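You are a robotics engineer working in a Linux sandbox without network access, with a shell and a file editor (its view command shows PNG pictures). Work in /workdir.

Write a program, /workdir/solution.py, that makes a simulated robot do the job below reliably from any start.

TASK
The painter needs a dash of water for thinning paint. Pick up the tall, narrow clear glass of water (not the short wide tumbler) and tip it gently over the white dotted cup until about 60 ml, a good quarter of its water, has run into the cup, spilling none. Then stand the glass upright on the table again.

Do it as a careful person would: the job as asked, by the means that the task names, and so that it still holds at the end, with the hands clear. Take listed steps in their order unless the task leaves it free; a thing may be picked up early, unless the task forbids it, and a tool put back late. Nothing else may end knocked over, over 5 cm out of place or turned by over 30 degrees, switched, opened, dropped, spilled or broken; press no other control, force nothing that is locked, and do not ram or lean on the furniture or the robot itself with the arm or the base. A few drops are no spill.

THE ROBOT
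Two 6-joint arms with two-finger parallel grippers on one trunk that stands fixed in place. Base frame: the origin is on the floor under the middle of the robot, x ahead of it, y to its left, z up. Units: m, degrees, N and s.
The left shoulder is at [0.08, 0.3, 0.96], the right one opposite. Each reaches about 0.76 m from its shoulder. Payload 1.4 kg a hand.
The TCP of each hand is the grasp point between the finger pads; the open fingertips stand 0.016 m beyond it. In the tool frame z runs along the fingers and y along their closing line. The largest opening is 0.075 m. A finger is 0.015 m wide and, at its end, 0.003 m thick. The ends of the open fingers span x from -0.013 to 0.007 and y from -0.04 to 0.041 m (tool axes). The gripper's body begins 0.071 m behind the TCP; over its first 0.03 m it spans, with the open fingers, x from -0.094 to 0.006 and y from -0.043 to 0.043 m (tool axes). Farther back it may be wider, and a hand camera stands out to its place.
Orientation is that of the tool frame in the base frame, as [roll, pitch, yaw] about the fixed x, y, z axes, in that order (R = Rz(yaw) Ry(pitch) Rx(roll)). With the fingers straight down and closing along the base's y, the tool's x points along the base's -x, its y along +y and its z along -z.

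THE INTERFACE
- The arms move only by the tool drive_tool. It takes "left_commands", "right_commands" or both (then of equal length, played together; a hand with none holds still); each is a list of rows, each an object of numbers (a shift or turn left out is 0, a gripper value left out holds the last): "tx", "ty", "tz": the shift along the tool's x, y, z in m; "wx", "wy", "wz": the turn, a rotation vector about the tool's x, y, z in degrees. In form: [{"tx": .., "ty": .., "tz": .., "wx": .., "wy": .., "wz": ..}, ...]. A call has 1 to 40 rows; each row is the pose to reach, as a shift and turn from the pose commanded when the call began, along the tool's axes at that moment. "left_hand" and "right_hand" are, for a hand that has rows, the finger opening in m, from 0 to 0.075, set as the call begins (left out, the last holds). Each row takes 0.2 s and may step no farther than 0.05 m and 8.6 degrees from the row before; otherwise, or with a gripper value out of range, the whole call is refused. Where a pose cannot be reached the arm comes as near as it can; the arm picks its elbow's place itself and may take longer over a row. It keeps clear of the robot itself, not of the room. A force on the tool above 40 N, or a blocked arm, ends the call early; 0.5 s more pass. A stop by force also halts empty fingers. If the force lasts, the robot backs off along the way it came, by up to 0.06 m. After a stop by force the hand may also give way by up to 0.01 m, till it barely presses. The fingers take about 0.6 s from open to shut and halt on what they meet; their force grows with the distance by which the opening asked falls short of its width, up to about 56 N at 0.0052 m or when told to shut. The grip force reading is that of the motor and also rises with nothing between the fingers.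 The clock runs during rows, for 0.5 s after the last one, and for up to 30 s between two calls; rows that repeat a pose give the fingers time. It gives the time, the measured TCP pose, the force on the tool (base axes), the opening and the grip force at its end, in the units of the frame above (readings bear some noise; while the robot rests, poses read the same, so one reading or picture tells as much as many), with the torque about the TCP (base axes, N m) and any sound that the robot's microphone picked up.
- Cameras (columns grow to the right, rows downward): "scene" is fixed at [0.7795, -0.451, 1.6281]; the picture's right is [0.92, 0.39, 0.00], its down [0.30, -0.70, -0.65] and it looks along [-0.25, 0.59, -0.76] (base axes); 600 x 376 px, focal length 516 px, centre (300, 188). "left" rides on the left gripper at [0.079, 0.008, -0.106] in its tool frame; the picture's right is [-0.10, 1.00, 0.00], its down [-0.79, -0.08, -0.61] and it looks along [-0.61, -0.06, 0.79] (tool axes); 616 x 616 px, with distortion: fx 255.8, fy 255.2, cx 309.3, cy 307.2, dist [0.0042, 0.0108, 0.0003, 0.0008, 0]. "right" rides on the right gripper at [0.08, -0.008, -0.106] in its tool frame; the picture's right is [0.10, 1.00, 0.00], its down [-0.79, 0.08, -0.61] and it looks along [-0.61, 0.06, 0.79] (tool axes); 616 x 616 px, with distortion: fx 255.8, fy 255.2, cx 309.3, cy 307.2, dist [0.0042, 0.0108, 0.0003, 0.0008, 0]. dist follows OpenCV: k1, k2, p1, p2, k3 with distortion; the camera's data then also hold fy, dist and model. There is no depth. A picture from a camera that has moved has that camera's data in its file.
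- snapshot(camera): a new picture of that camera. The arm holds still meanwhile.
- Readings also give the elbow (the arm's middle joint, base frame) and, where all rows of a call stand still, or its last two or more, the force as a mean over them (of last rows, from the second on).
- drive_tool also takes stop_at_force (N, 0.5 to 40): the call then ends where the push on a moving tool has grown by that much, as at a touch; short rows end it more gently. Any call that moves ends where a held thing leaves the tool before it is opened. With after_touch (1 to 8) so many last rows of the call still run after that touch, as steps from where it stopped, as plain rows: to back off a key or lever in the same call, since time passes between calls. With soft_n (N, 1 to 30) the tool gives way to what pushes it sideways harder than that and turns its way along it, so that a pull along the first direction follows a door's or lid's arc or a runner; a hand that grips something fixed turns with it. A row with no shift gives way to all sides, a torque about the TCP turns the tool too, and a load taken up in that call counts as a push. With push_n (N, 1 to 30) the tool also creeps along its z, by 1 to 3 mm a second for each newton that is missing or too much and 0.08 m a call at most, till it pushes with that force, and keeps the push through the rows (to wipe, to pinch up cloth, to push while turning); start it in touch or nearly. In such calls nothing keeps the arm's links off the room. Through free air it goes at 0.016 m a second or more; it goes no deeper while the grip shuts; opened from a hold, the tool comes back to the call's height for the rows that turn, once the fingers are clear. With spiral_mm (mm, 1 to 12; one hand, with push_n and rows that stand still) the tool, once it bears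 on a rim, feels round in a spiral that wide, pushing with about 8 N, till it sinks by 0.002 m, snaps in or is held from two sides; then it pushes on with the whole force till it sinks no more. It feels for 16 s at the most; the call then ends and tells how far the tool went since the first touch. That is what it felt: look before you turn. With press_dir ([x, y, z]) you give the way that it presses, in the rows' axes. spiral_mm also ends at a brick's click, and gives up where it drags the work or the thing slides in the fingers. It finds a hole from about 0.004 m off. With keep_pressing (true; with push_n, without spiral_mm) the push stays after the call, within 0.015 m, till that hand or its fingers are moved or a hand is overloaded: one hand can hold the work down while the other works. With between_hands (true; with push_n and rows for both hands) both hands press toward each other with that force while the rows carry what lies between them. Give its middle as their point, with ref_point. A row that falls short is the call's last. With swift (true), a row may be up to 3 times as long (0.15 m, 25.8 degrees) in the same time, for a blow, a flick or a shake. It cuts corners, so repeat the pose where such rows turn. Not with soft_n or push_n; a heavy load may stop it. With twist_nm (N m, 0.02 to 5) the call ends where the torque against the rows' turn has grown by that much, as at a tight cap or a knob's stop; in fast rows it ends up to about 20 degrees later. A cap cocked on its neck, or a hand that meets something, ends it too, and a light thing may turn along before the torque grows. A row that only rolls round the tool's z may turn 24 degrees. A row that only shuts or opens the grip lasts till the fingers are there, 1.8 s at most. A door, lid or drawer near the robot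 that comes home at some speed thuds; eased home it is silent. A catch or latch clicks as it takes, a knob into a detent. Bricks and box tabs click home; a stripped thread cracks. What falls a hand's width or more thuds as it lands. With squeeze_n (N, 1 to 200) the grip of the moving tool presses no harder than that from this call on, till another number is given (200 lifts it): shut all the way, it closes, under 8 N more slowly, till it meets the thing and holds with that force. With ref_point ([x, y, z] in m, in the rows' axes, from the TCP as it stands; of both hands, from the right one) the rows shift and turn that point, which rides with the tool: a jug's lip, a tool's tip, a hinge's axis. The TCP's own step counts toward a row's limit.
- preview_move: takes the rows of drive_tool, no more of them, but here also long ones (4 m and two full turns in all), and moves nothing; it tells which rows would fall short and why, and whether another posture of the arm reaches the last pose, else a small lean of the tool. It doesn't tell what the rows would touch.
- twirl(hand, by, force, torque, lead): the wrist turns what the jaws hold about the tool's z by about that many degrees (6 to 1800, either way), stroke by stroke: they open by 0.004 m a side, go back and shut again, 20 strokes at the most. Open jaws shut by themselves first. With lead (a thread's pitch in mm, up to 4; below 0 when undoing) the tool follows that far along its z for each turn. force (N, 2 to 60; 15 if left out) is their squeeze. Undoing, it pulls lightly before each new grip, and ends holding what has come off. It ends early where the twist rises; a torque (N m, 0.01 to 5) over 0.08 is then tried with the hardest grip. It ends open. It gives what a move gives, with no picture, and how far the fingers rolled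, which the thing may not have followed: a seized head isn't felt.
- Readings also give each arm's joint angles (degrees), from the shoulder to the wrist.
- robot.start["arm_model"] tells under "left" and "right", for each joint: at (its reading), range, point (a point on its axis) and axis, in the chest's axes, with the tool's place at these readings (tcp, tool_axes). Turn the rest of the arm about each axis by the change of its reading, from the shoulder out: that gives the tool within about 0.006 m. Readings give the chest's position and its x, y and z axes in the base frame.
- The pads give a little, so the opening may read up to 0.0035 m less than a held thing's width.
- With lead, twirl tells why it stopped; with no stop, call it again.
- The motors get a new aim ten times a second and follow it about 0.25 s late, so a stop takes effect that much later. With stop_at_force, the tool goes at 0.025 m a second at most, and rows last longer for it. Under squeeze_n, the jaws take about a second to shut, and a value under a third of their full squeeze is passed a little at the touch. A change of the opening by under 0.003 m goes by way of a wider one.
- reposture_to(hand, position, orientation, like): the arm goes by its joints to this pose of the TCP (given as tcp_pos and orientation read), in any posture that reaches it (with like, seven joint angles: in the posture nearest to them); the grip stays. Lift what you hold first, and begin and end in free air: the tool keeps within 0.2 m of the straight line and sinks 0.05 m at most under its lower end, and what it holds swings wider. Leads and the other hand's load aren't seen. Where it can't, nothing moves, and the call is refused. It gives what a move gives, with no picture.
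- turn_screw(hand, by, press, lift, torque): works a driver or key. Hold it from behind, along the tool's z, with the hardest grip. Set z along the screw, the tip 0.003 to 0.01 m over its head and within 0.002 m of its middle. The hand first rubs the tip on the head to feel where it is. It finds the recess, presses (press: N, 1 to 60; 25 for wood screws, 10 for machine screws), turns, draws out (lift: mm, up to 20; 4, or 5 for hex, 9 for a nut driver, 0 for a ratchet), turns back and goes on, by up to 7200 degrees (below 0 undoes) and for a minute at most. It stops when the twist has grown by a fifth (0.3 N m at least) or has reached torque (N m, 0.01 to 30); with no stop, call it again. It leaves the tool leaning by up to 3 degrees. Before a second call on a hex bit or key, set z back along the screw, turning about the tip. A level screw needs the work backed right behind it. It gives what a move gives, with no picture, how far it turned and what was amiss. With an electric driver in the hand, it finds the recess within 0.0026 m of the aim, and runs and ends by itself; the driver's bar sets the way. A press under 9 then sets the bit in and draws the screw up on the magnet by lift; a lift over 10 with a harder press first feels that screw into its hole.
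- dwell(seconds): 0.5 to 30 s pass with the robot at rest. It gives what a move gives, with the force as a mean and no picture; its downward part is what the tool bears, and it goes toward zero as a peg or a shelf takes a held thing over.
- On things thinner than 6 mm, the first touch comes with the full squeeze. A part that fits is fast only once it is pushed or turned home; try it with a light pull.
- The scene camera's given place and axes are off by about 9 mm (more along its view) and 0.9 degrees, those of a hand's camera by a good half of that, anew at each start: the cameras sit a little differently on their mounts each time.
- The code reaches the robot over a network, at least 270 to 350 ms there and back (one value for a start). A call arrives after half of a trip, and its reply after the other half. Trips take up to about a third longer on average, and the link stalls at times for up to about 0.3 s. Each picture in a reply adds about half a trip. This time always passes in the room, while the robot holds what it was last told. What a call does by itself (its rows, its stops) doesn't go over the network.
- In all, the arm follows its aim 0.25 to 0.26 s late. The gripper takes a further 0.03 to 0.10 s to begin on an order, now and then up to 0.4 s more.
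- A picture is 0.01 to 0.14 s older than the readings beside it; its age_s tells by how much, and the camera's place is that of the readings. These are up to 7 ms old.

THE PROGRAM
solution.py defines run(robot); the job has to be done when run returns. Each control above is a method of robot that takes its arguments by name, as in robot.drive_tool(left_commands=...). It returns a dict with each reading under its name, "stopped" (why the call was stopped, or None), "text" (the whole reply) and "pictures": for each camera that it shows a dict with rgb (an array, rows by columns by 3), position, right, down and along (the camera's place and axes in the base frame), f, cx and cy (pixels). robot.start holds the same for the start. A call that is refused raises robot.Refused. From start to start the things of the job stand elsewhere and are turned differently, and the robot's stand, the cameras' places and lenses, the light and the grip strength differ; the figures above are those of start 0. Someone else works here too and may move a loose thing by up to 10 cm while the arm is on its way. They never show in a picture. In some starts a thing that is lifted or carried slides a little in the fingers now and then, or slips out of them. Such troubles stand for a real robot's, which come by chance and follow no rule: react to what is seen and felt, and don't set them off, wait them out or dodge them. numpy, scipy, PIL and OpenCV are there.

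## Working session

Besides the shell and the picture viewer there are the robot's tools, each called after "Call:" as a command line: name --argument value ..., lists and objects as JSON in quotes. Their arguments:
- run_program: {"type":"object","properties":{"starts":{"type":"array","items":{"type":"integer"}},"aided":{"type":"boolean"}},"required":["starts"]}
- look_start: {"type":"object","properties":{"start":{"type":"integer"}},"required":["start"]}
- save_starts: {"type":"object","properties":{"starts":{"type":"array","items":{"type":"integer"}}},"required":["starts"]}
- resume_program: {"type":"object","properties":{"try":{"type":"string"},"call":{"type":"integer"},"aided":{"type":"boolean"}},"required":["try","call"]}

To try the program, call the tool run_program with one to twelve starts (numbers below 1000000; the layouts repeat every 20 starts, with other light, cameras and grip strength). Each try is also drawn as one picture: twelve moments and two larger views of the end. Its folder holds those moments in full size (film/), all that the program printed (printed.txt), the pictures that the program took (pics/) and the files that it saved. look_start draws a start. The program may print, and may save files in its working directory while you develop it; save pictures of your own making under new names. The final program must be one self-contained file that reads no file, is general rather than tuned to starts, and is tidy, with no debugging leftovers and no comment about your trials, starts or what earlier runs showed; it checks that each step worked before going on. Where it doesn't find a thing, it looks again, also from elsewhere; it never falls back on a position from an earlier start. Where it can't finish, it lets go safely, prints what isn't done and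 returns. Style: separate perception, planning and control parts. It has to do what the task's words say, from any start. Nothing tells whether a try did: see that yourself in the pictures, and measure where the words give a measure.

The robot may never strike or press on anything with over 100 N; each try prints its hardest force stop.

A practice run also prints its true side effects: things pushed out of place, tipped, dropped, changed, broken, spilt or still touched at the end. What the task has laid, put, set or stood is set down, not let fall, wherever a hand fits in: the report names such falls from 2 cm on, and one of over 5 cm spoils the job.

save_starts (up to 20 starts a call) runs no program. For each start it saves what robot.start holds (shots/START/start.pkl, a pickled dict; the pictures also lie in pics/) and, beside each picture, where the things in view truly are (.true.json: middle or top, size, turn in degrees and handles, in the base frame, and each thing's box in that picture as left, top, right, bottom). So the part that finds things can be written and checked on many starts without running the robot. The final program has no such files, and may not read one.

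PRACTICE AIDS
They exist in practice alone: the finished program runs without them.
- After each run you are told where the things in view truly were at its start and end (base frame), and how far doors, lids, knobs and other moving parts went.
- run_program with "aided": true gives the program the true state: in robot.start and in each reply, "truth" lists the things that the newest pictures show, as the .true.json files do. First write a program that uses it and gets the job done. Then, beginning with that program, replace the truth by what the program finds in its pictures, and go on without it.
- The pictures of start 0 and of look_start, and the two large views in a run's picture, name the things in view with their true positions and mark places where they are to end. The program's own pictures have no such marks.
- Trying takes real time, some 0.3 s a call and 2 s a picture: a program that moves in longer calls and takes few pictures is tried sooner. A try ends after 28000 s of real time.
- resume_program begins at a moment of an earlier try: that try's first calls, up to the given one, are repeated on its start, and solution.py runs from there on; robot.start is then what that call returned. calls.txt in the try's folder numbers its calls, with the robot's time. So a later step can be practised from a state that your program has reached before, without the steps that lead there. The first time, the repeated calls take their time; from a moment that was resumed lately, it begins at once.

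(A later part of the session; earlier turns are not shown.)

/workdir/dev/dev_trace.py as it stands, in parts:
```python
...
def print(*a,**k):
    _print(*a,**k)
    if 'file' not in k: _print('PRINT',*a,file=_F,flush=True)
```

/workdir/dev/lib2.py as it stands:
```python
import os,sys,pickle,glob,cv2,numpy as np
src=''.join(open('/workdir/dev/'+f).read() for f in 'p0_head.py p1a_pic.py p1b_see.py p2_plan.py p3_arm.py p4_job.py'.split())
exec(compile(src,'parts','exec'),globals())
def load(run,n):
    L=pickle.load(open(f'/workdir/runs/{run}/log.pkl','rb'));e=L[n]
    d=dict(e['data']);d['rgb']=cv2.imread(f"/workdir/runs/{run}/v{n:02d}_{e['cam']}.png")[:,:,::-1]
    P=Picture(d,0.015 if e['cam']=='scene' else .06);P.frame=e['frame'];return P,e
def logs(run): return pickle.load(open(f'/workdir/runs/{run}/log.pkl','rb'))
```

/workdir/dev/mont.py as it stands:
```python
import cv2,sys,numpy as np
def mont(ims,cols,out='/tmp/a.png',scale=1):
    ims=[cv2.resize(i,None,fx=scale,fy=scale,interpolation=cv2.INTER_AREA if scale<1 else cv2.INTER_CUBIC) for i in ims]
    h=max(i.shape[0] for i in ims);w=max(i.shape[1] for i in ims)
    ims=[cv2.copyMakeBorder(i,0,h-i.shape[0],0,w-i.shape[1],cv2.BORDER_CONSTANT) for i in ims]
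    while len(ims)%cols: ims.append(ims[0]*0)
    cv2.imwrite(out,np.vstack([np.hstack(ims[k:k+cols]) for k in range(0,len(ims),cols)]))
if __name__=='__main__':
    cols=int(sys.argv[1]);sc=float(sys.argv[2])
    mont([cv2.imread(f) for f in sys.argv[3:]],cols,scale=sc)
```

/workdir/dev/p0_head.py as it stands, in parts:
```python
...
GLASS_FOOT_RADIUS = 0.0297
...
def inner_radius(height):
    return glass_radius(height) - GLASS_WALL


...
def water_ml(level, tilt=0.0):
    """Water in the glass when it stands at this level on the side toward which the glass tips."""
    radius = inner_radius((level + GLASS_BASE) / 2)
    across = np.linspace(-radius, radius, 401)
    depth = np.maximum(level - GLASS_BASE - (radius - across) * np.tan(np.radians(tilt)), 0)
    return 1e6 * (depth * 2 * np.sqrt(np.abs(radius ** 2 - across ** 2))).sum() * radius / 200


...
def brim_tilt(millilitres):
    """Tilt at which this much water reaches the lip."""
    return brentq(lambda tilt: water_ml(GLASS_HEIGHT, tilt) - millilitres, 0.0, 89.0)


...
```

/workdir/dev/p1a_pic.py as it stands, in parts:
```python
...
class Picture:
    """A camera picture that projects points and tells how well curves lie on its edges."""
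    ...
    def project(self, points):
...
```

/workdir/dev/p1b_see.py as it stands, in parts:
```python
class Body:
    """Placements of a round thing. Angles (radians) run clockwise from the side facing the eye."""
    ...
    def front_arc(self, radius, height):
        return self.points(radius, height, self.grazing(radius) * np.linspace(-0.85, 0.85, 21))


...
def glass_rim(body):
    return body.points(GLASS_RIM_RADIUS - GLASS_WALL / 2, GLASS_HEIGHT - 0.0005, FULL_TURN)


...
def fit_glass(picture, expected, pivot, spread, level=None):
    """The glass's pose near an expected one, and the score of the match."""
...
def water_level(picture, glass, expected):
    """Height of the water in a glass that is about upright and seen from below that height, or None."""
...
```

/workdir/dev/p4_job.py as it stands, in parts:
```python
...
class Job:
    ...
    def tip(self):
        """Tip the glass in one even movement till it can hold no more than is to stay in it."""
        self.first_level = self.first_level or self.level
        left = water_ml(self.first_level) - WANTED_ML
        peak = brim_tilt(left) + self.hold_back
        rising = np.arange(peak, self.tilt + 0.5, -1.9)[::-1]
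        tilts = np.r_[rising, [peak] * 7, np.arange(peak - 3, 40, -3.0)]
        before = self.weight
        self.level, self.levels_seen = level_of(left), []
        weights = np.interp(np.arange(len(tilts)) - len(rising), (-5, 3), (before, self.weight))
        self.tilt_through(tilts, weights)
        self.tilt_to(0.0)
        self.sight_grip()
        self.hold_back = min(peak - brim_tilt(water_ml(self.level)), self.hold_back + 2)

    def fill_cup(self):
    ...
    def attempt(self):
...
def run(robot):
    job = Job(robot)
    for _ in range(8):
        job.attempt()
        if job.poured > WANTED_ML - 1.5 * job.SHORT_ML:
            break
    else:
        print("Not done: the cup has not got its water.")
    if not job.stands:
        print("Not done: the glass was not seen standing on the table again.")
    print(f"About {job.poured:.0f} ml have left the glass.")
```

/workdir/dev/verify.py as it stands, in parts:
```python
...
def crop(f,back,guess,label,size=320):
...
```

```bash
cd /workdir/dev; python - <<'EOF'
j=open('p4_job.py').read()
j=j.replace('''        self.hold_back = min(peak - brim_tilt(water_ml(self.level)), self.hold_back + 2)
''','''        # A miss may be by chance, as when the glass has slid: a top-up allows for half of it.
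        self.hold_back += min((brim_tilt(left) - brim_tilt(water_ml(self.level))) / 2, 1.5)
''')
j=j.replace("    for _ in range(8):\n        job.attempt()","    for _ in range(14):\n        job.attempt()")
open('p4_job.py','w').write(j)
EOF
cat p1a_pic.py p1b_see.py
```

```text
# ---------------------------------------------------------------- perception

def camera_frame(data):
    return pose(nearest_rotation(np.array([data["right"], data["down"], data["along"]]).T),
                data["position"])


class Picture:
    """A camera picture that projects points and tells how well curves lie on its edges."""

    BINS = 16
    ANY, STEP = range(2)

    def __init__(self, data, doubt=0.015):
        self.doubt = doubt  # by how much (radians) the camera may be turned from its given axes
        self.frame = camera_frame(data)
        self.focal = np.array([data["f"], data.get("fy", data["f"])])
        self.centre = np.array([data["cx"], data["cy"]])
        self.dist = np.array(data.get("dist", np.zeros(5)))
        self.grey = np.asarray(data["rgb"], np.float32).mean(2)

    def close_up(self, points, scale):
        """Keep only the part that shows these points, enlarged to about this many pixels a metre."""
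        pixels = self.project(points)
        left, top = np.maximum(pixels.min(0) - 20, 0).astype(int)
        right, bottom = np.maximum(pixels.max(0) + 20, (left + 40, top + 40)).astype(int)
        zoom = np.clip(scale * np.linalg.norm(points.mean(0) - self.position) / self.focal[0], 1, 3)
        self.grey = cv2.resize(self.grey[top:bottom, left:right], None, fx=zoom, fy=zoom,
                               interpolation=cv2.INTER_CUBIC)
        self.focal, self.centre = zoom * self.focal, zoom * (self.centre - (left, top) + 0.5) - 0.5
        return self

    @cached_property
    def edges(self):
        """For each direction: any edge and a step to lighter, each in -1 to 1."""
        y, x = np.mgrid[-6:7, -6:7].astype(np.float32)
        steps, lines = [], []
        for angle in np.arange(self.BINS) * np.pi / self.BINS:
            across = x * np.cos(angle) + y * np.sin(angle)
            along = y * np.cos(angle) - x * np.sin(angle)
            bell = np.exp(-across ** 2 / 2.4 - along ** 2 / 10)
            odd, even = across * bell, (1 - across ** 2 / 1.2) * bell
            even -= bell * even.sum() / bell.sum()
            steps.append(cv2.filter2D(self.grey, -1, odd / np.abs(odd).sum()))
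            lines.append(cv2.filter2D(self.grey, -1, even / np.abs(even).sum()))
        steps, lines = np.float32(steps), np.float32(lines)
        size = np.hypot(steps, lines)
        strongest = size.max(0)
        scale = cv2.dilate(strongest, np.ones((5, 5))) + 2 * np.median(strongest) + 0.2
        return np.float32([size - np.roll(size, self.BINS // 2, 0), steps]) / np.float32(scale)

    @property
    def position(self):
        return self.frame[:3, 3]

    def project(self, points):
        seen = (points - self.position) @ self.frame[:3, :3]
        flat = seen[..., :2] / np.maximum(seen[..., 2:], 1e-3)
        if self.dist.any():
            k1, k2, p1, p2, k3 = self.dist
            x, y = flat[..., 0], flat[..., 1]
            r = np.minimum(x * x + y * y, 9)
            flat = flat * (1 + r * (k1 + r * (k2 + r * k3)))[..., None] + np.stack(
                [2 * p1 * x * y + p2 * (r + 2 * x * x), 2 * p2 * x * y + p1 * (r + 2 * y * y)], -1)
        return flat * self.focal + self.centre

    def along(self, curves, kind=ANY):
        """Mean edge strength along curves (..., points, 3); what is out of view counts as 0.

        A STEP counts positive where the picture is lighter on the right of the way.
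        """
        pixels = self.project(curves)
        way = np.diff(pixels, axis=-2)
        normal = np.rint(np.arctan2(way[..., 0], -way[..., 1]) * self.BINS / np.pi).astype(int)
        x, y = np.moveaxis(pixels[..., :-1, :] + way / 2, -1, 0)
        rows, columns = self.grey.shape
        inside = (x >= 0) & (x <= columns - 1) & (y >= 0) & (y <= rows - 1)
        values = cv2.remap(self.edges[kind].reshape(-1, columns), np.float32(np.where(inside, x, -9)),
                           np.float32(np.where(inside, y, 0) + normal % self.BINS * rows),
                           cv2.INTER_LINEAR)
        if kind == self.STEP:
            values = values * (1 - 2 * (normal // self.BINS % 2))
        return values.mean(-1)


def climb(score, guess, spread, rounds=12, count=300):
    """Maximise score(stack of vectors) near a guess by sampling ever closer round the best."""
    random = np.random.default_rng(0)
    best, shape = np.array(guess, float), np.diag(np.array(spread, float) ** 2)
    for _ in range(rounds):
        tries = np.vstack([best, random.multivariate_normal(best, shape, count, method="eigh")])
        values = score(tries)
        elite = tries[np.argsort(-values)[:count // 15]]
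        away = elite - elite[0]
        best, shape = elite[0], 0.25 * shape + 0.5 * away.T @ away / len(away)
    return best, values.max()


def search(score, tries, spread, keep=8):
    """The best of the climbs from the most promising tries."""
    values = np.concatenate([score(part) for part in np.array_split(tries, len(tries) // 2000 + 1)])
    results = []
    for _ in range(keep):
        first = tries[np.argmax(values)]
        results.append(climb(score, first, spread))
        values[np.all(np.abs(tries - first) <= spread, axis=1)] = -np.inf
    return max(results, key=lambda result: result[1])


def scatter(spread, count=16000):
    """Random vectors round zero, the narrow ones more often."""
    random = np.random.default_rng(0)
    return random.normal(size=(count, len(spread))) * spread * random.uniform(0.3, 1.2, (count, 1))


class Body:
    """Placements of a round thing. Angles (radians) run clockwise from the side facing the eye."""

    def __init__(self, feet, axes, eye):
        self.feet, self.axes = feet, unit(np.broadcast_to(axes, feet.shape))
        self.eye_height = ((eye - feet) * self.axes).sum(1, keepdims=True)
        out = eye - feet - self.axes * self.eye_height
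        self.eye_range = np.linalg.norm(out, axis=1, keepdims=True)
        self.front = out / self.eye_range
        self.left = np.cross(self.front, self.axes)

    def points(self, radius, height, angle):
        radius, height, angle = (np.atleast_2d(v)[..., None] for v in (radius, height, angle))
        out = np.cos(angle) * self.front[:, None] + np.sin(angle) * self.left[:, None]
        return self.feet[:, None] + height * self.axes[:, None] + radius * out

    def grazing(self, radius, slope=0.0, height=0.0):
        """Angle at which the line of sight grazes a wall of this radius and slope at this height."""
        reach = radius + slope * (self.eye_height - height)
        return np.arccos(np.clip(reach / self.eye_range, -1, 1))

    def front_arc(self, radius, height):
        return self.points(radius, height, self.grazing(radius) * np.linspace(-0.85, 0.85, 21))


FULL_TURN = np.linspace(-np.pi, np.pi, 41)


def glass_sides(body):
    heights = np.linspace(0.004, GLASS_HEIGHT - 0.004, 33)
    angle = body.grazing(GLASS_FOOT_RADIUS, (GLASS_RIM_RADIUS - GLASS_FOOT_RADIUS) / GLASS_HEIGHT)
    return (body.points(glass_radius(heights), heights, angle),
            body.points(glass_radius(heights), heights, -angle)[:, ::-1])


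def glass_rim(body):
    return body.points(GLASS_RIM_RADIUS - GLASS_WALL / 2, GLASS_HEIGHT - 0.0005, FULL_TURN)


def glass_from_above(picture, body, level):
    """How well placements of the filled glass match a picture taken from well above it."""
    sides = sum(picture.along(side) + picture.along(side, Picture.STEP) for side in glass_sides(body))
    surface = body.points(inner_radius(level), level, np.linspace(2.0, 2 * np.pi - 2.0, 15))
    return (sides / 2 + 2 * picture.along(glass_rim(body)) + picture.along(surface, Picture.STEP)
            + picture.along(body.front_arc(inner_radius(GLASS_BASE), GLASS_BASE), Picture.STEP)) / 6


def glass_from_near(picture, body, level):
    """How well placements of the glass match a picture from the hand (level None: not known)."""
    foot = body.front_arc(GLASS_FOOT_RADIUS, 0.0004)
    bottom = body.front_arc(inner_radius(GLASS_BASE), GLASS_BASE)
    total = (sum(picture.along(side) for side in glass_sides(body))
             + 1.2 * picture.along(glass_rim(body))
             + 0.5 * (picture.along(foot) + picture.along(foot, Picture.STEP))
             + 0.3 * (picture.along(bottom) + picture.along(bottom, Picture.STEP))
             - 0.5 * picture.along(body.front_arc(GLASS_FOOT_RADIUS, -0.007)))
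    if level is None:
        return total / 4.8
    return (total + 0.6 * picture.along(body.front_arc(inner_radius(level), level))) / 5.4


def cup_match(picture, body, handles=None):
    """How well placements of the cup, with these bearings of its handle, match a picture.

    The cup is light with a dark rim; it is a rounded square with the handle on a corner.
    """
    corner = 0.0 if handles is None else np.radians(bearing(body.front) - handles)[:, None]
    bulge = 0.0 if handles is None else 0.033

    def wall(radius, height, angle):
        return body.points(radius * (1 + bulge * np.cos(4 * (angle - corner))), height, angle)

    heights = np.linspace(0.010, 0.068, 13)
    radii = np.polyval(CUP_PROFILE, heights)
    grazing = body.grazing(radii, np.polyval(np.polyder(CUP_PROFILE), heights), heights)
    curves = [(2.0, wall(0.0452, 0.0739, FULL_TURN)),
              (1.0, wall(0.0487, 0.0722, body.grazing(0.0487) * np.linspace(0.9, -0.9, 21))),
              (0.5, wall(radii, heights, grazing)), (0.5, wall(radii, heights, -grazing)[:, ::-1])]
    if handles is not None:
        bend = np.linspace(-1.7, 1.7, 15)
        loop = body.points(0.0584 + 0.02 * np.cos(bend), 0.046 + 0.02 * np.sin(bend), corner)
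        aside = 0.0058 * unit(np.cross(np.gradient(loop, axis=1), loop - picture.position))
        curves += [(0.3, loop + aside), (0.3, (loop - aside)[:, ::-1])]
    return sum(weight * picture.along(curve, Picture.STEP) for weight, curve in curves) / 4.3


def table_places():
    """A fine grid on the part of the table that the arms can reach (x, y, z and no lean)."""
    x, y = np.mgrid[0.36:0.90:0.003, -0.45:0.45:0.003]
    return np.column_stack([x.ravel(), y.ravel(), np.tile((TABLE_Z, 0.0, 0.0), (x.size, 1))])


def table_picture(data):
    """The scene camera's picture of that part of the table, at a scale that suits the edge filters."""
    feet = table_places()[::7, :3]
    return Picture(data).close_up(np.vstack([feet, feet + GLASS_HEIGHT * Z_AXIS]), 750.0)


def standing(picture, tries):
    """Bodies for rows of x, y, z and two leans, with what each costs for being unlikely."""
    axes = np.column_stack([tries[:, 3:5], np.ones(len(tries))])
    oddness = np.column_stack([(tries[:, 2] - TABLE_Z) / 0.35, tries[:, 3:5]]) / picture.doubt
    feet = tries[:, :3] + GLASS_HEIGHT / 2 * (Z_AXIS - unit(axes))
    return Body(feet, axes, picture.position), 0.01 * (oddness ** 2).sum(1)


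def find_glass(picture, level, least=0.33):
    """The foot of the tall glass anywhere on the table, or None if nothing scores that well."""
    def score(tries):
        body, cost = standing(picture, tries)
        return glass_from_above(picture, body, level) - cost

    spread = np.r_[0.004, 0.004, np.array([0.15, 0.5, 0.5]) * picture.doubt]
    best, value = search(score, table_places(), spread)
    return np.r_[best[:2], TABLE_Z] if value > least else None


def find_cup(picture):
    """The cup anywhere on the table, or None."""
    def score(tries):
        body, cost = standing(picture, tries)
        return cup_match(picture, body, tries[:, 5] if tries.shape[1] > 5 else None) - cost

    spread = np.r_[0.004, 0.004, np.array([0.15, 0.5, 0.5]) * picture.doubt]
    place, _ = search(score, table_places(), spread)
    tries = np.array([(*place, handle) for handle in np.arange(0.0, 360, 5)])
    best, value = search(score, tries, np.r_[spread / 2, 12.0])
    return Cup(np.r_[best[:2], TABLE_Z], best[5]) if value > 0.39 else None


def refit(score, expected, pivot, spread):
    """The pose near an expected one that scores best, and its score.

    It shifts along and turns about the expected pose's axes, at the pivot, by about the spread.
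    """
    hinge = pose(expected[:3, :3], pivot)
    spread = np.array(spread, float)

    def placed(tries):
        moves = pose(Rotation.from_rotvec(tries[:, 3:], degrees=True).as_matrix(), tries[:, :3])
        return hinge @ moves @ np.linalg.inv(hinge) @ expected

    def likely(tries):
        return score(placed(tries)) - 0.004 * ((tries / np.maximum(spread, 1e-9)) ** 2).sum(1)

    best, _ = search(likely, scatter(spread), np.minimum(spread / 2, (0.003,) * 3 + (0.8,) * 3))
    found = placed(best[None])
    return found[0], score(found)[0]


def fit_glass(picture, expected, pivot, spread, level=None):
    """The glass's pose near an expected one, and the score of the match."""
    def score(poses):
        return glass_from_near(picture, Body(poses[:, :3, 3], poses[:, :3, 2], picture.position), level)

    found, value = refit(score, expected, pivot, spread)
    side = unit(np.cross(found[:3, 2], expected[:3, 0]))
    return pose(np.column_stack([np.cross(side, found[:3, 2]), side, found[:3, 2]]), found[:3, 3]), value


def best_match_round(picture, foot, level):
    """The score of the best match of the standing glass within a hand's width of this foot."""
    def score(tries):
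        axes = np.column_stack([tries[:, 3:], np.ones(len(tries))])
        return glass_from_near(picture, Body(foot + tries[:, :3], axes, picture.position), level)

    x, y = np.mgrid[-0.11:0.11:0.002, -0.11:0.11:0.002]
    tries = np.column_stack([x.ravel(), y.ravel(), np.zeros((x.size, 3))])
    return search(score, tries, (0.004, 0.004, 0.003, 0.015, 0.015))[1]


def fit_cup(picture, cup):
    """The cup near where it is expected, seen from the hand, or None."""
    def score(poses):
        body = Body(poses[:, :3, 3], poses[:, :3, 2], picture.position)
        return cup_match(picture, body, bearing(poses[:, :3, 0]))

    found, value = refit(score, upright(cup.foot, cup.handle), cup.foot + CUP_HEIGHT * Z_AXIS,
                         (0.011, 0.011, 0.005, 0.7, 0.7, 4.0))
    rim = carry(found, CUP_HEIGHT * Z_AXIS[None])[0]
    return Cup(rim - CUP_HEIGHT * Z_AXIS, bearing(found[:3, 0])) if value > 0.33 else None


def surface_edges(body, levels, slopes):
    """The near edge of the water's surface, and its far edge as it appears through the water."""
    radius = inner_radius(levels)
    angle = body.grazing(GLASS_FOOT_RADIUS) * np.linspace(-0.85, 0.85, 41)

    def surface(at):
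        return levels + radius * (slopes[:, :1] * np.cos(at) + slopes[:, 1:] * np.sin(at))

    way = np.hypot(body.eye_range - radius * np.cos(angle), radius * np.sin(angle))
    bent = np.arcsin(body.eye_range * np.sin(angle) / way / WATER_INDEX)
    far = seen = surface(angle + np.pi - 2 * bent)
    for _ in range(3):
        rising = np.arcsin(np.sin(np.arctan2(seen - body.eye_height, way)) / WATER_INDEX)
        seen = far - 2 * radius * np.cos(bent) * np.tan(rising)
    return body.points(radius, surface(angle), angle), body.points(radius, seen + 0.0006, angle)


def water_level(picture, glass, expected):
    """Height of the water in a glass that is about upright and seen from below that height, or None."""
    body = Body(glass[None, :3, 3], glass[:3, 2], picture.position)
    slope = -np.array([body.front[0, 2], body.left[0, 2]]) / glass[2, 2]
    margin = 0.0035 * glass[:3, 2]

    def score(tries):
        near, far = surface_edges(body, tries[:, :1], slope + tries[:, 1:])
        apart = np.linalg.norm(picture.project(near) - picture.project(far), axis=2).max(1)
        distinct = np.clip(apart / 4 - 0.3, 0, 1)  # seen edge-on, the two are one edge
        behind = picture.along(far) - 0.4 * picture.along(far, Picture.STEP)
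        edges = picture.along(near) + distinct * behind
        clutter = picture.along(near + margin) + picture.along(far - margin)
        return ((edges - 0.7 * clutter) / 2.4 - 0.01 * ((tries[:, 1:] / 0.012) ** 2).sum(1)
                - 0.1 * np.minimum(((tries[:, 0] - expected) / 0.01) ** 2, 1))

    levels = np.arange(expected - 0.012, FULL_LEVEL + 0.009, 0.0003)
    best, value = search(score, np.outer(levels, X_AXIS), (0.001, 0.01, 0.01), keep=5)
    return best[0] if value > 0.28 else None


# Outline of the open finger on the +y side, in the tool frame.
FINGER = np.array([(0.0035, 0.0583, -0.0405), (0.0035, 0.0452, -0.0081), (0.0035, 0.0404, 0.0187),
                   (0.0004, 0.0375, 0.0177), (-0.0158, 0.0375, 0.0067), (-0.0403, 0.0375, -0.031)])


def mount_error(picture, tool):
    """How far the hand's camera sits from its given place (tool frame), told by the open fingers."""
    outline = np.vstack([np.linspace(a, b, 12, endpoint=False) for a, b in zip(FINGER, FINGER[1:])])

    def score(errors):
        return sum(picture.along(carry(tool, finger - errors[:, None]), Picture.STEP)
                   for finger in (outline, outline[::-1] * (1, -1, 1))) / 2

    error, value = search(score, scatter((0.005,) * 3, 6000), (0.0015,) * 3, keep=4)
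    return error if value > 0.4 else None
```

```bash
cd /workdir/dev; OMP_NUM_THREADS=1 python verify.py ../runs/037_*
```

```text
1001 before 0.0963 after 0.0756 -> 57 ml  (fits 0.55 0.56); About 59 ml have left the glass. 
1006 before 0.0968 after 0.0000 -> nan ml  (fits 0.56 0.33); About 76 ml have left the glass. 
1000 before 0.0963 after 0.0000 -> nan ml  (fits 0.59 0.56); Trouble: the glass has slid in the fingers. About 61 ml have left the glass. 
1009 before 0.0954 after 0.0592 -> 99 ml  (fits 0.54 0.42); About 59 ml have left the glass. 
1014 before 0.0970 after 0.0734 -> 65 ml  (fits 0.56 0.57); Trouble: the glass has slid in the fingers. Trouble: the glass has slid in the fingers. Trouble: the glass has slid in the fingers. Trouble: the glass has slid in the fingers. About 61 ml have left the glass. 
```

View /tmp/a.png

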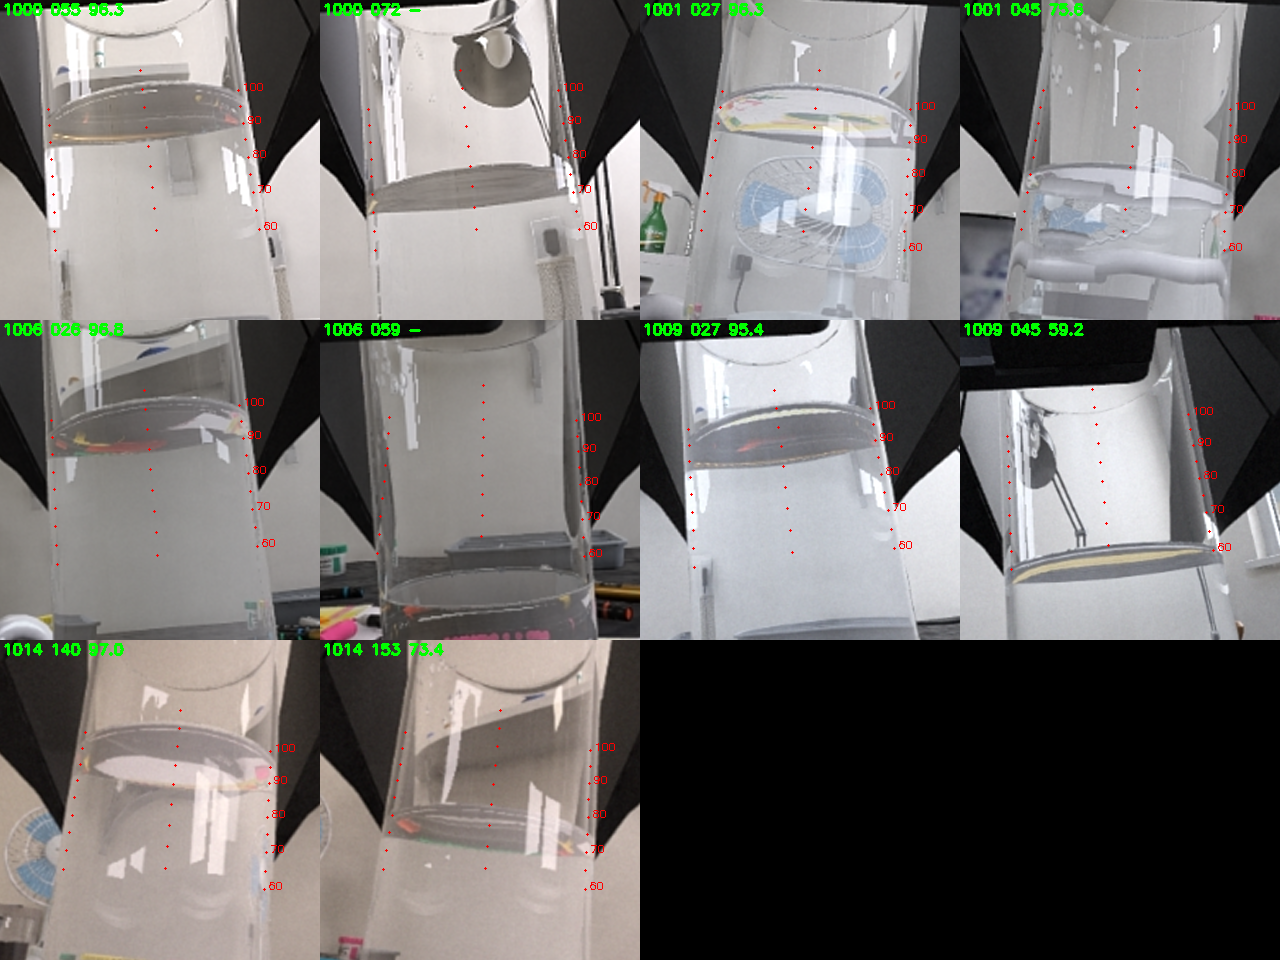

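```bash
cd /workdir/dev; cat verify.py; sed -n '/^tip/,$p' ../runs/037_start1009/trace.txt | cut -c1-150; ls ../runs/037_start1009/pics | tail -22
```

```text
# usage: verify.py run...  : glass before and after (first / last in-hand picture, and the released one), with a mm scale
exec(open('/workdir/dev/lib2.py').read())
from mont import mont
import json,re
from multiprocessing import Pool
def pic(f):
    d=json.load(open(f[:-4]+'.json'));d['rgb']=cv2.imread(f)[:,:,::-1];return Picture(d,.06)
def mount(hand):
    s=1 if hand=='left' else -1
    return pose(nearest_rotation(np.array([(-.1*s,1,0),(-.79,-.08*s,-.61),(-.61,-.06*s,.79)]).T),(.079,.008*s,-.106))
def find(f,back):
    P=pic(f);tool=P.frame@np.linalg.inv(mount('left' if 'left' in f else 'right'));best=(None,-1)
    for g in GRIPS:
        e=tool@np.linalg.inv(backed_off(g,back))
        r=fit_glass(P,e,P.position if back else tool[:3,3],(.012,.004,.012,2.5,3,3 if back else 0))
        if r[1]>best[1]: best=r
    r=fit_glass(P,best[0],P.position,(.002,.001,.002,.6,.6,.6))
    return P,r[0],r[1]
def crop(f,back,guess,label,size=320):
    P,G,s=find(f,back);lv=water_level(P,G,guess)
    im=cv2.imread(f);b=Body(G[None,:3,3],G[:3,2],P.position)
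    pts=P.project(np.vstack([b.points(.034,h,FULL_TURN)[0] for h in (.045,.115)]))
    c=(pts.min(0)+pts.max(0))/2;r=(pts.max(0)-pts.min(0)).max()/2*1.05;k=size/(2*r)
    M=np.array([[-k,0,size/2+k*c[0]],[0,-k,size/2+k*c[1]]])
    o=cv2.warpAffine(im,M,(size,size),flags=cv2.INTER_CUBIC)
    for h in range(60,101,5):
        p=P.project(b.front_arc(inner_radius(h/1e3),h/1e3))[0]@M[:,:2].T+M[:,2]
        for q in (p[0],p[-1],p[10]): cv2.circle(o,tuple(np.int32(q)),1,(0,0,255),-1)
        if h%10==0: cv2.putText(o,str(h),tuple(np.int32(p[0]+(4,0))),0,.35,(0,0,255))
    cv2.putText(o,f'{label} {os.path.basename(f)[:3]} '+(f'{lv*1e3:.1f}' if lv else '-'),(2,14),0,.5,(0,255,0),2)
    return o,lv,s
def one(r):
    r=r.rstrip('/');fs=sorted(f for f in glob.glob(r+'/pics/*.png'));hands=[f for f in fs if 'scene' not in f and '/000_' not in f]
    # tipped pictures: the camera's right axis is far from level
    tipped=[i for i,f in enumerate(hands) if abs(json.load(open(f[:-4]+'.json'))['right'][2])>.4]
    first=hands[tipped[0]-1];lab=r.split('start')[-1]
    a=crop(first,0,.0966,lab);b=crop(hands[-2],0,.075,lab)
    ml=water_ml(a[1])-water_ml(b[1]) if a[1] and b[1] else np.nan
    print(lab,f'before {a[1] or 0:.4f} after {b[1] or 0:.4f} -> {ml:.0f} ml  (fits {a[2]:.2f} {b[2]:.2f});',open(r+'/printed.txt').read().replace('\n',' '))
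    return [a[0],b[0]]
if __name__=='__main__':
    with Pool(4) as p: ims=sum(p.map(one,sys.argv[1:]),[])
    mont(ims,4)
tip
POUR 73 -75 0.056 q [23, 31, 119, -35, 86, 56]
  move 27 t 96.3 W 4.4 gap 36 ang 6.7 sag 8.1 err 0,1,-9 dq 1,10,-3,3,6,-5 w 0.0596  TILT want 52.0 est 40.5 true 40 
tilt_to 0.0
  move 14 t 101.4 W 4.4 gap 28 ang 5.3 sag 7.0 err -4,3,-5 dq 2,0,9,-1,3,-3 w 0.0596   
  pic 13 left off 0,-1,-2,-28,-1,6 tall 490,23,855 2 dott 542,162,798 0
    fit_glass 0.38 s0.39 d -5,0,-3 lean [ 2.  -0.3] tilt 2.8 foot 503,23,781
    fit_glass 0.39 s0.39 d -4,0,21 lean [2.5 0.1] tilt 3.2 foot 503,23,781
    water_level 0.62 74.6
put_down
lower
tilt_to 0.0
carry_to
  move 9 t 110.9 W 4.4 gap 30 ang 5.8 sag 8.0 err -1,-2,0 dq 0,1,-6,10,-6,0 w 0.0596   
  pic 14 left off 0,-1,-2,-28,-1,6 tall 556,-84,864 1 dott 542,162,798 0
    fit_glass 0.39 s0.39 d 0,0,0 lean [-0.1 -0.1] tilt 0.6 foot 572,-85,793
    fit_glass 0.39 s0.39 d 0,0,25 lean [-0.1 -0.1] tilt 0.6 foot 572,-85,793
    water_level 0.69 74.6
  move 17 t 120.8 W 0.0 gap 14 ang 1.0 sag 0.0 err -1,2,1 dq -1,-5,7,-3,0,0 w 0.0596   
  pic 15 left off 0,-1,-2,-28,-1,6 tall 555,-83,835 0 dott 542,162,798 0
    fit_glass 0.40 s0.40 d 0,0,0 lean [ 0.3 -0.1] tilt 0.3 foot 573,-82,763
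    fit_glass 0.40 s0.40 d 0,0,25 lean [ 0.3 -0.1] tilt 0.3 foot 573,-82,763
    water_level 0.71 74.2
let_go
  move 10 t 131.6 W 0.0 gap 8 ang 1.1 sag 0.0 err -1,1,-1 dq -1,-1,4,-4,-5,0 w 0.0746   
  pic 16 left off 0,-1,-2,-28,-1,6 tall 555,-83,835 0 dott 542,162,798 0
    fit_glass 0.56 s0.56 d -1,-4,-1 lean [ 0.3 -0.1] tilt 0.3 foot 570,-84,762
back_away
  move 6 t 137.2 W 0.0 gap 6 ang 0.8 sag 0.0 err -2,-1,3 dq 5,-5,-3,11,8,1 w 0.0746   
PRINT About 59 ml have left the glass.
019_left.json
019_left.png
023_left.json
023_left.png
024_scene.json
024_scene.png
027_left.json
027_left.png
028_scene.json
028_scene.png
031_left.json
031_left.png
034_left.json
034_left.png
039_left.json
039_left.png
042_left.json
042_left.png
045_left.json
045_left.png
049_left.json
049_left.png
```

```bash
cd /workdir/dev; cat seq.py; python seq.py ../runs/037_start1009 019_left 023_left 027_left 039_left 045_left 049_left; sed -n '/^pick_up/,/^tip/p' ../runs/037_start1009/trace.txt | cut -c1-150
```

```text
# usage: seq.py run name... : hand pictures, turned upright, side by side
import sys,cv2,numpy as np
from mont import mont
r=sys.argv[1];ims=[]
for n in sys.argv[2:]:
    im=cv2.imread(f'{r}/pics/{n}.png')
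    if 'scene' not in n: im=cv2.rotate(im,cv2.ROTATE_180)[120:616,100:516]
    im=cv2.resize(im,(320,380),interpolation=cv2.INTER_AREA).copy()
    cv2.putText(im,n,(3,14),0,.5,(0,255,255));ims.append(im)
mont(ims,4)
pick_up
  pic 6 left off 0,-1,-2,-28,-1,6 tall 556,-84,835 0 dott 542,162,798 0
    fit_glass 0.53 s0.53 d -1,0,0 lean [-0.1 -0. ] tilt 0.1 foot 574,-83,763
    water_level 0.74 96.0
  move 16 t 50.8 W 5.0 gap 37 ang 6.3 sag 8.8 err -1,-2,-4 dq 2,6,-1,-5,2,-2 w 0.0613   
  pic 7 left off 0,-1,-2,-28,-1,6 tall 555,-83,858 1 dott 542,162,798 0
    fit_glass 0.53 s0.53 d 0,0,0 lean [-0.   0.1] tilt 0.4 foot 571,-84,787
    water_level 0.71 96.1
take_aim
  pic 8 scene  tall 554,-83,858 1 dott 542,162,798 0
    find_cup 0.67 539,151,760 h46
carry_to
  move 8 t 60.4 W 5.0 gap 29 ang 6.0 sag 8.1 err 1,4,-2 dq -3,1,1,2,2,-3 w 0.0606   
  pic 9 left off 0,-1,-2,-28,-1,6 tall 490,21,864 1 dott 542,162,798 0
    fit_glass 0.54 s0.54 d -3,0,0 lean [-0.7 -0.4] tilt 1.0 foot 508,22,791
    water_level 0.65 96.2
  pic 10 scene  tall 490,21,864 1 dott 542,162,798 0
    find_cup 0.67 539,151,760 h46
tilt_to 35.0
  move 12 t 72.7 W 5.0 gap 40 ang 7.6 sag 9.2 err -3,0,-6 dq 0,4,3,3,-6,-1 w 0.0601  TILT want 35.0 est 34.9 true 34 
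  pic 11 left off 0,-1,-2,-28,-1,6 tall 489,23,875 34 dott 542,162,798 0
    fit_glass 0.44 s0.45 d -2,0,-2 lean [-0.9 -0. ] tilt 34.7 foot 493,-18,815
    fit_cup 0.53 d 11,1,-4
tilt_to 52.0
  move 7 t 82.4 W 5.0 gap 40 ang 7.4 sag 8.9 err -1,1,-6 dq -2,6,0,3,-4,2 w 0.0601  TILT want 52.0 est 52.3 true 52 
  pic 12 left off 0,-1,-2,-28,-1,6 tall 510,43,881 52 dott 542,162,798 0
    fit_glass 0.42 s0.42 d -1,0,1 lean [0.1 0. ] tilt 52.3 foot 507,-11,837
    fit_glass 0.42 s0.43 d -1,0,25 lean [0.1 0. ] tilt 52.3 foot 507,-11,837
    fit_cup 0.62 d -3,1,0
tip
```

View /tmp/a.png

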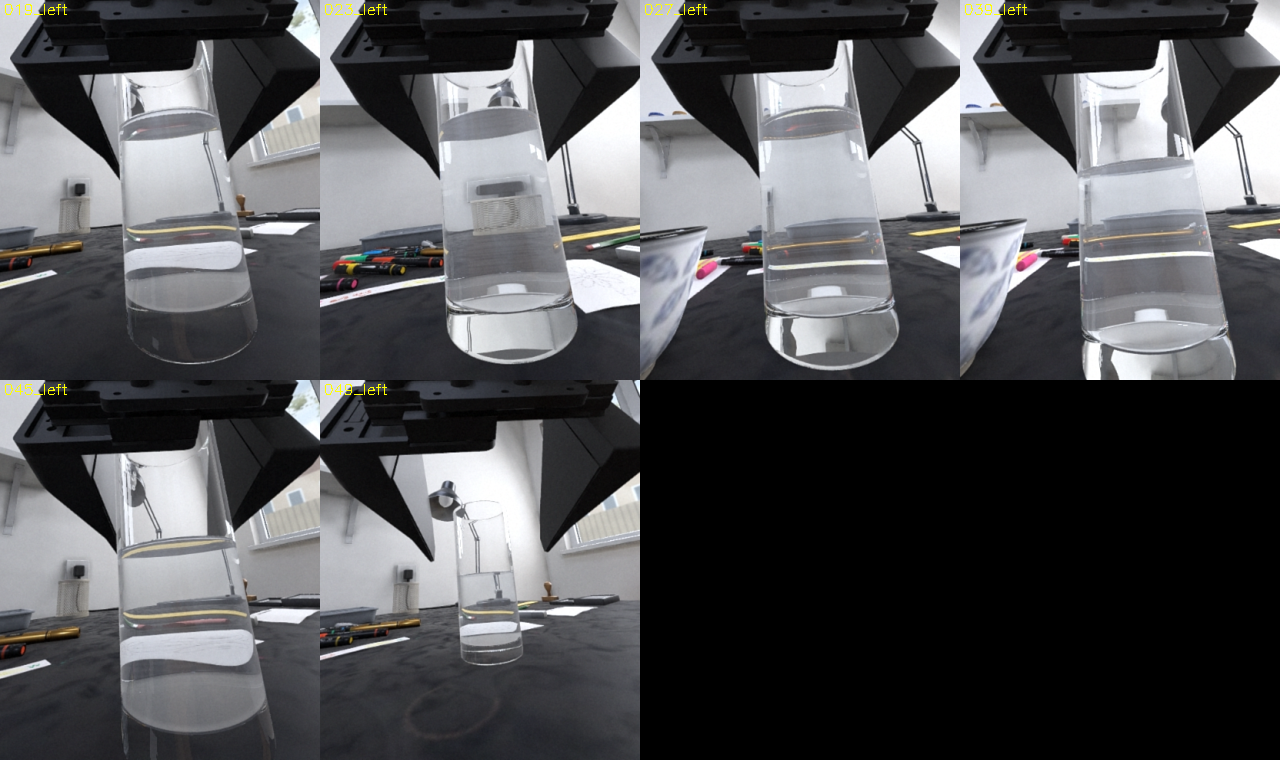

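```bash
cd /workdir/dev; python - <<'EOF'
t=open('verify.py').read()
t=t.replace("b=crop(hands[-2],0,.075,lab)","h=crop(hands[-2],0,.075,lab);b=crop(hands[-1],.10,.075,lab)")
t=t.replace("""-> {ml:.0f} ml  (fits {a[2]:.2f} {b[2]:.2f});'""","""-> {ml:.0f} ml; in hand {h[1] or 0:.4f} (fits {a[2]:.2f} {b[2]:.2f} {h[2]:.2f});'""")
t=t.replace("Pool(4)","Pool(2)")
open('verify.py','w').write(t)
EOF
OMP_NUM_THREADS=1 python verify.py ../runs/037_*
```

```text
(no output)
```

View /tmp/a.png

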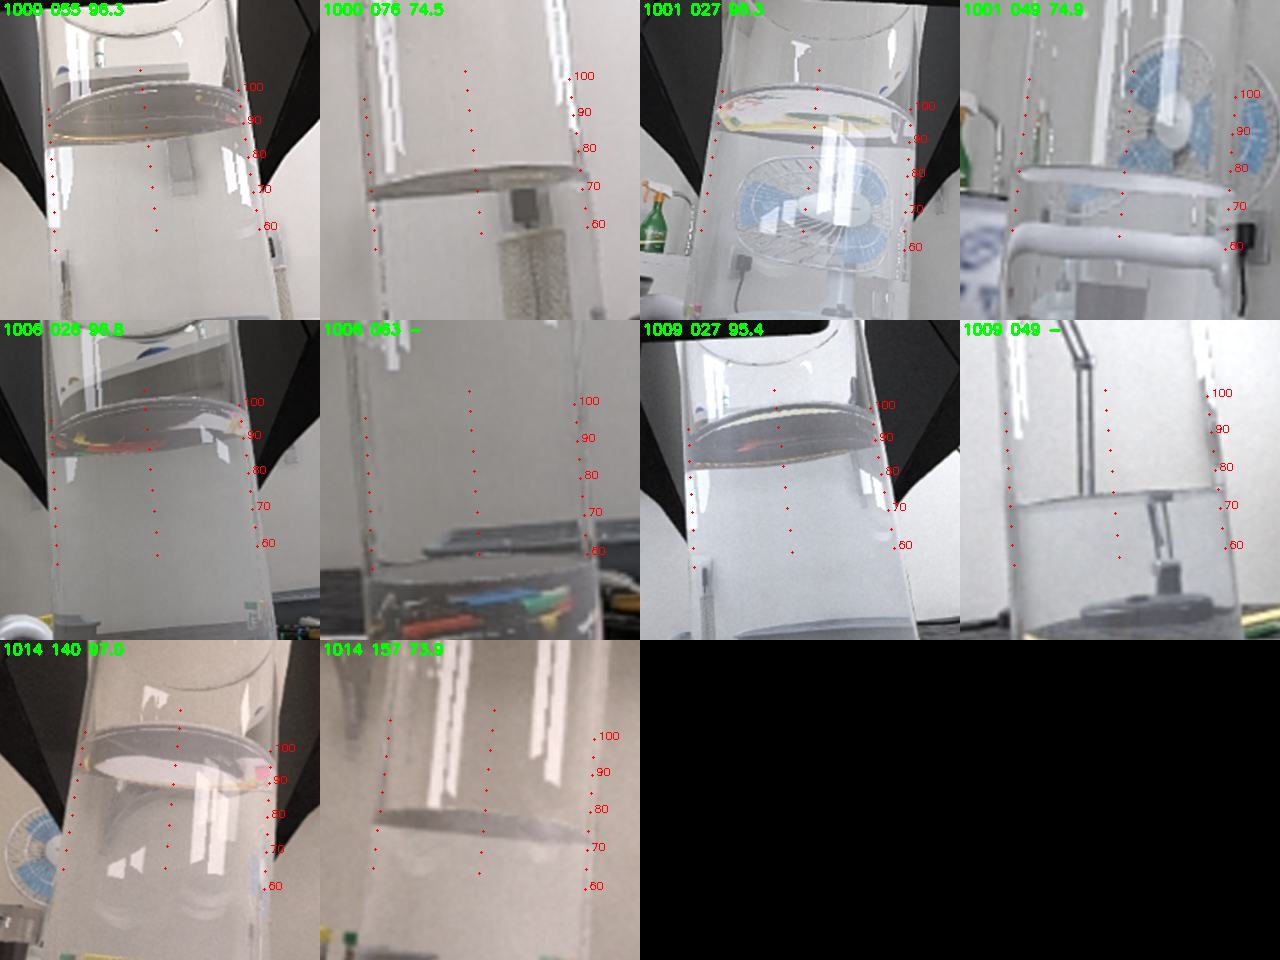

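```bash
cd /workdir/dev; sed -i "s/.read().replace('\\\\n',' '))/.read().replace('\\\\n',' '),flush=True)/" verify.py; grep -n flush verify.py | cut -c1-60; cat > v6.py <<'EOF'
exec(open('/workdir/dev/lib2.py').read())
r=sys.argv[1];L=pickle.load(open(r+'/log.pkl','rb'));ims=[]
for n in map(int,sys.argv[2:]):
    e=L[n];d=dict(e['data']);im=cv2.imread(f"{r}/v{n:02d}_{e['cam']}.png");d['rgb']=im[:,:,::-1];P=Picture(d,.06);P.frame=e['frame']
    exp=e['place'] if e['grip'] is None else e['tool']@np.linalg.inv(e['grip'])
    G,s=fit_glass(P,exp,P.position,(.01,.004,.01,2,2,2));b=Body(G[None,:3,3],G[:3,2],P.position)
    k=2;o=cv2.resize(im,None,fx=k,fy=k,interpolation=cv2.INTER_CUBIC)
    for c in [glass_rim(b),b.front_arc(GLASS_FOOT_RADIUS,0)]+[b.front_arc(inner_radius(h),h)[:,[0,10,20]] for h in (.06,.07,.08)]:
        for q in P.project(c)[0]: cv2.circle(o,tuple(np.int32(q*k+.5)),1,(0,0,255),-1)
    o=cv2.rotate(o,cv2.ROTATE_180)[300:1232,350:900].copy();print(n,s,water_level(P,G,.07));ims.append(o)
cv2.imwrite('/tmp/a.png',np.hstack(ims))
EOF
OMP_NUM_THREADS=1 python v6.py ../runs/037_start1006 21 22
```

```text
39:    print(lab,f'before {a[1] or 0:.4f} after {b[1] or 0:.
21 0.5895211623903984 0.06892971258977716
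22 0.4786643973706911 0.07037572985675994
```

View /tmp/a.png

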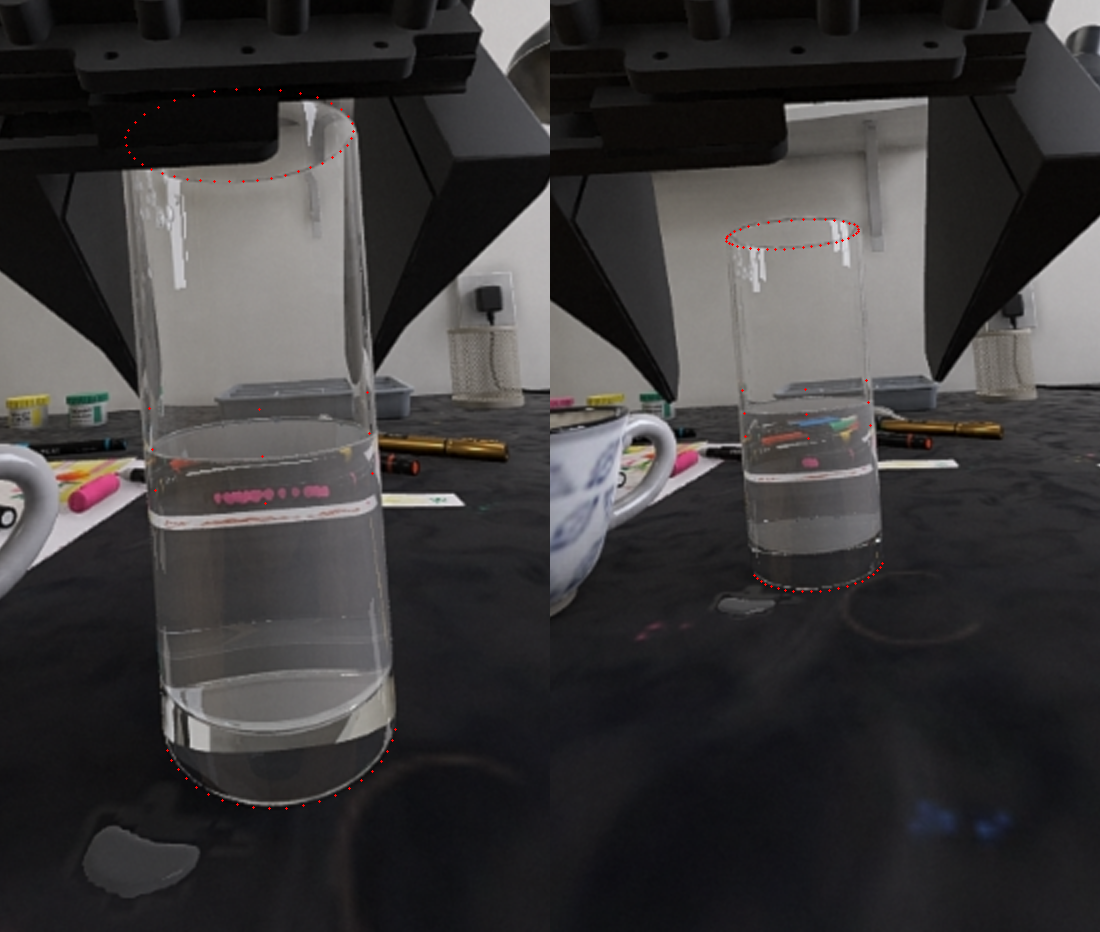

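```bash
cd /workdir/dev; python - <<'EOF'
import cv2,numpy as np
from mont import mont
r='../runs/037_start1006';ims=[]
for n in (2,3,6,9,13,15,19,20):
    im=cv2.imread(f'{r}/v{n:02d}_left.png');im=cv2.rotate(im,cv2.ROTATE_180)[216:616,108:508];im=np.uint8(255*(im/255.)**.6)
    im=cv2.resize(im,(320,320)).copy();cv2.putText(im,str(n),(3,14),0,.5,(0,255,255));ims.append(im)
for n in (8,10,14,16):
    im=cv2.imread(f'{r}/v{n:02d}_scene.png')[110:230,240:360];im=np.uint8(255*(im/255.)**.6)
    im=cv2.resize(im,(320,320),interpolation=cv2.INTER_CUBIC).copy();cv2.putText(im,str(n),(3,14),0,.5,(0,255,255));ims.append(im)
mont(ims,4)
EOF
```

```text
(no output)
```

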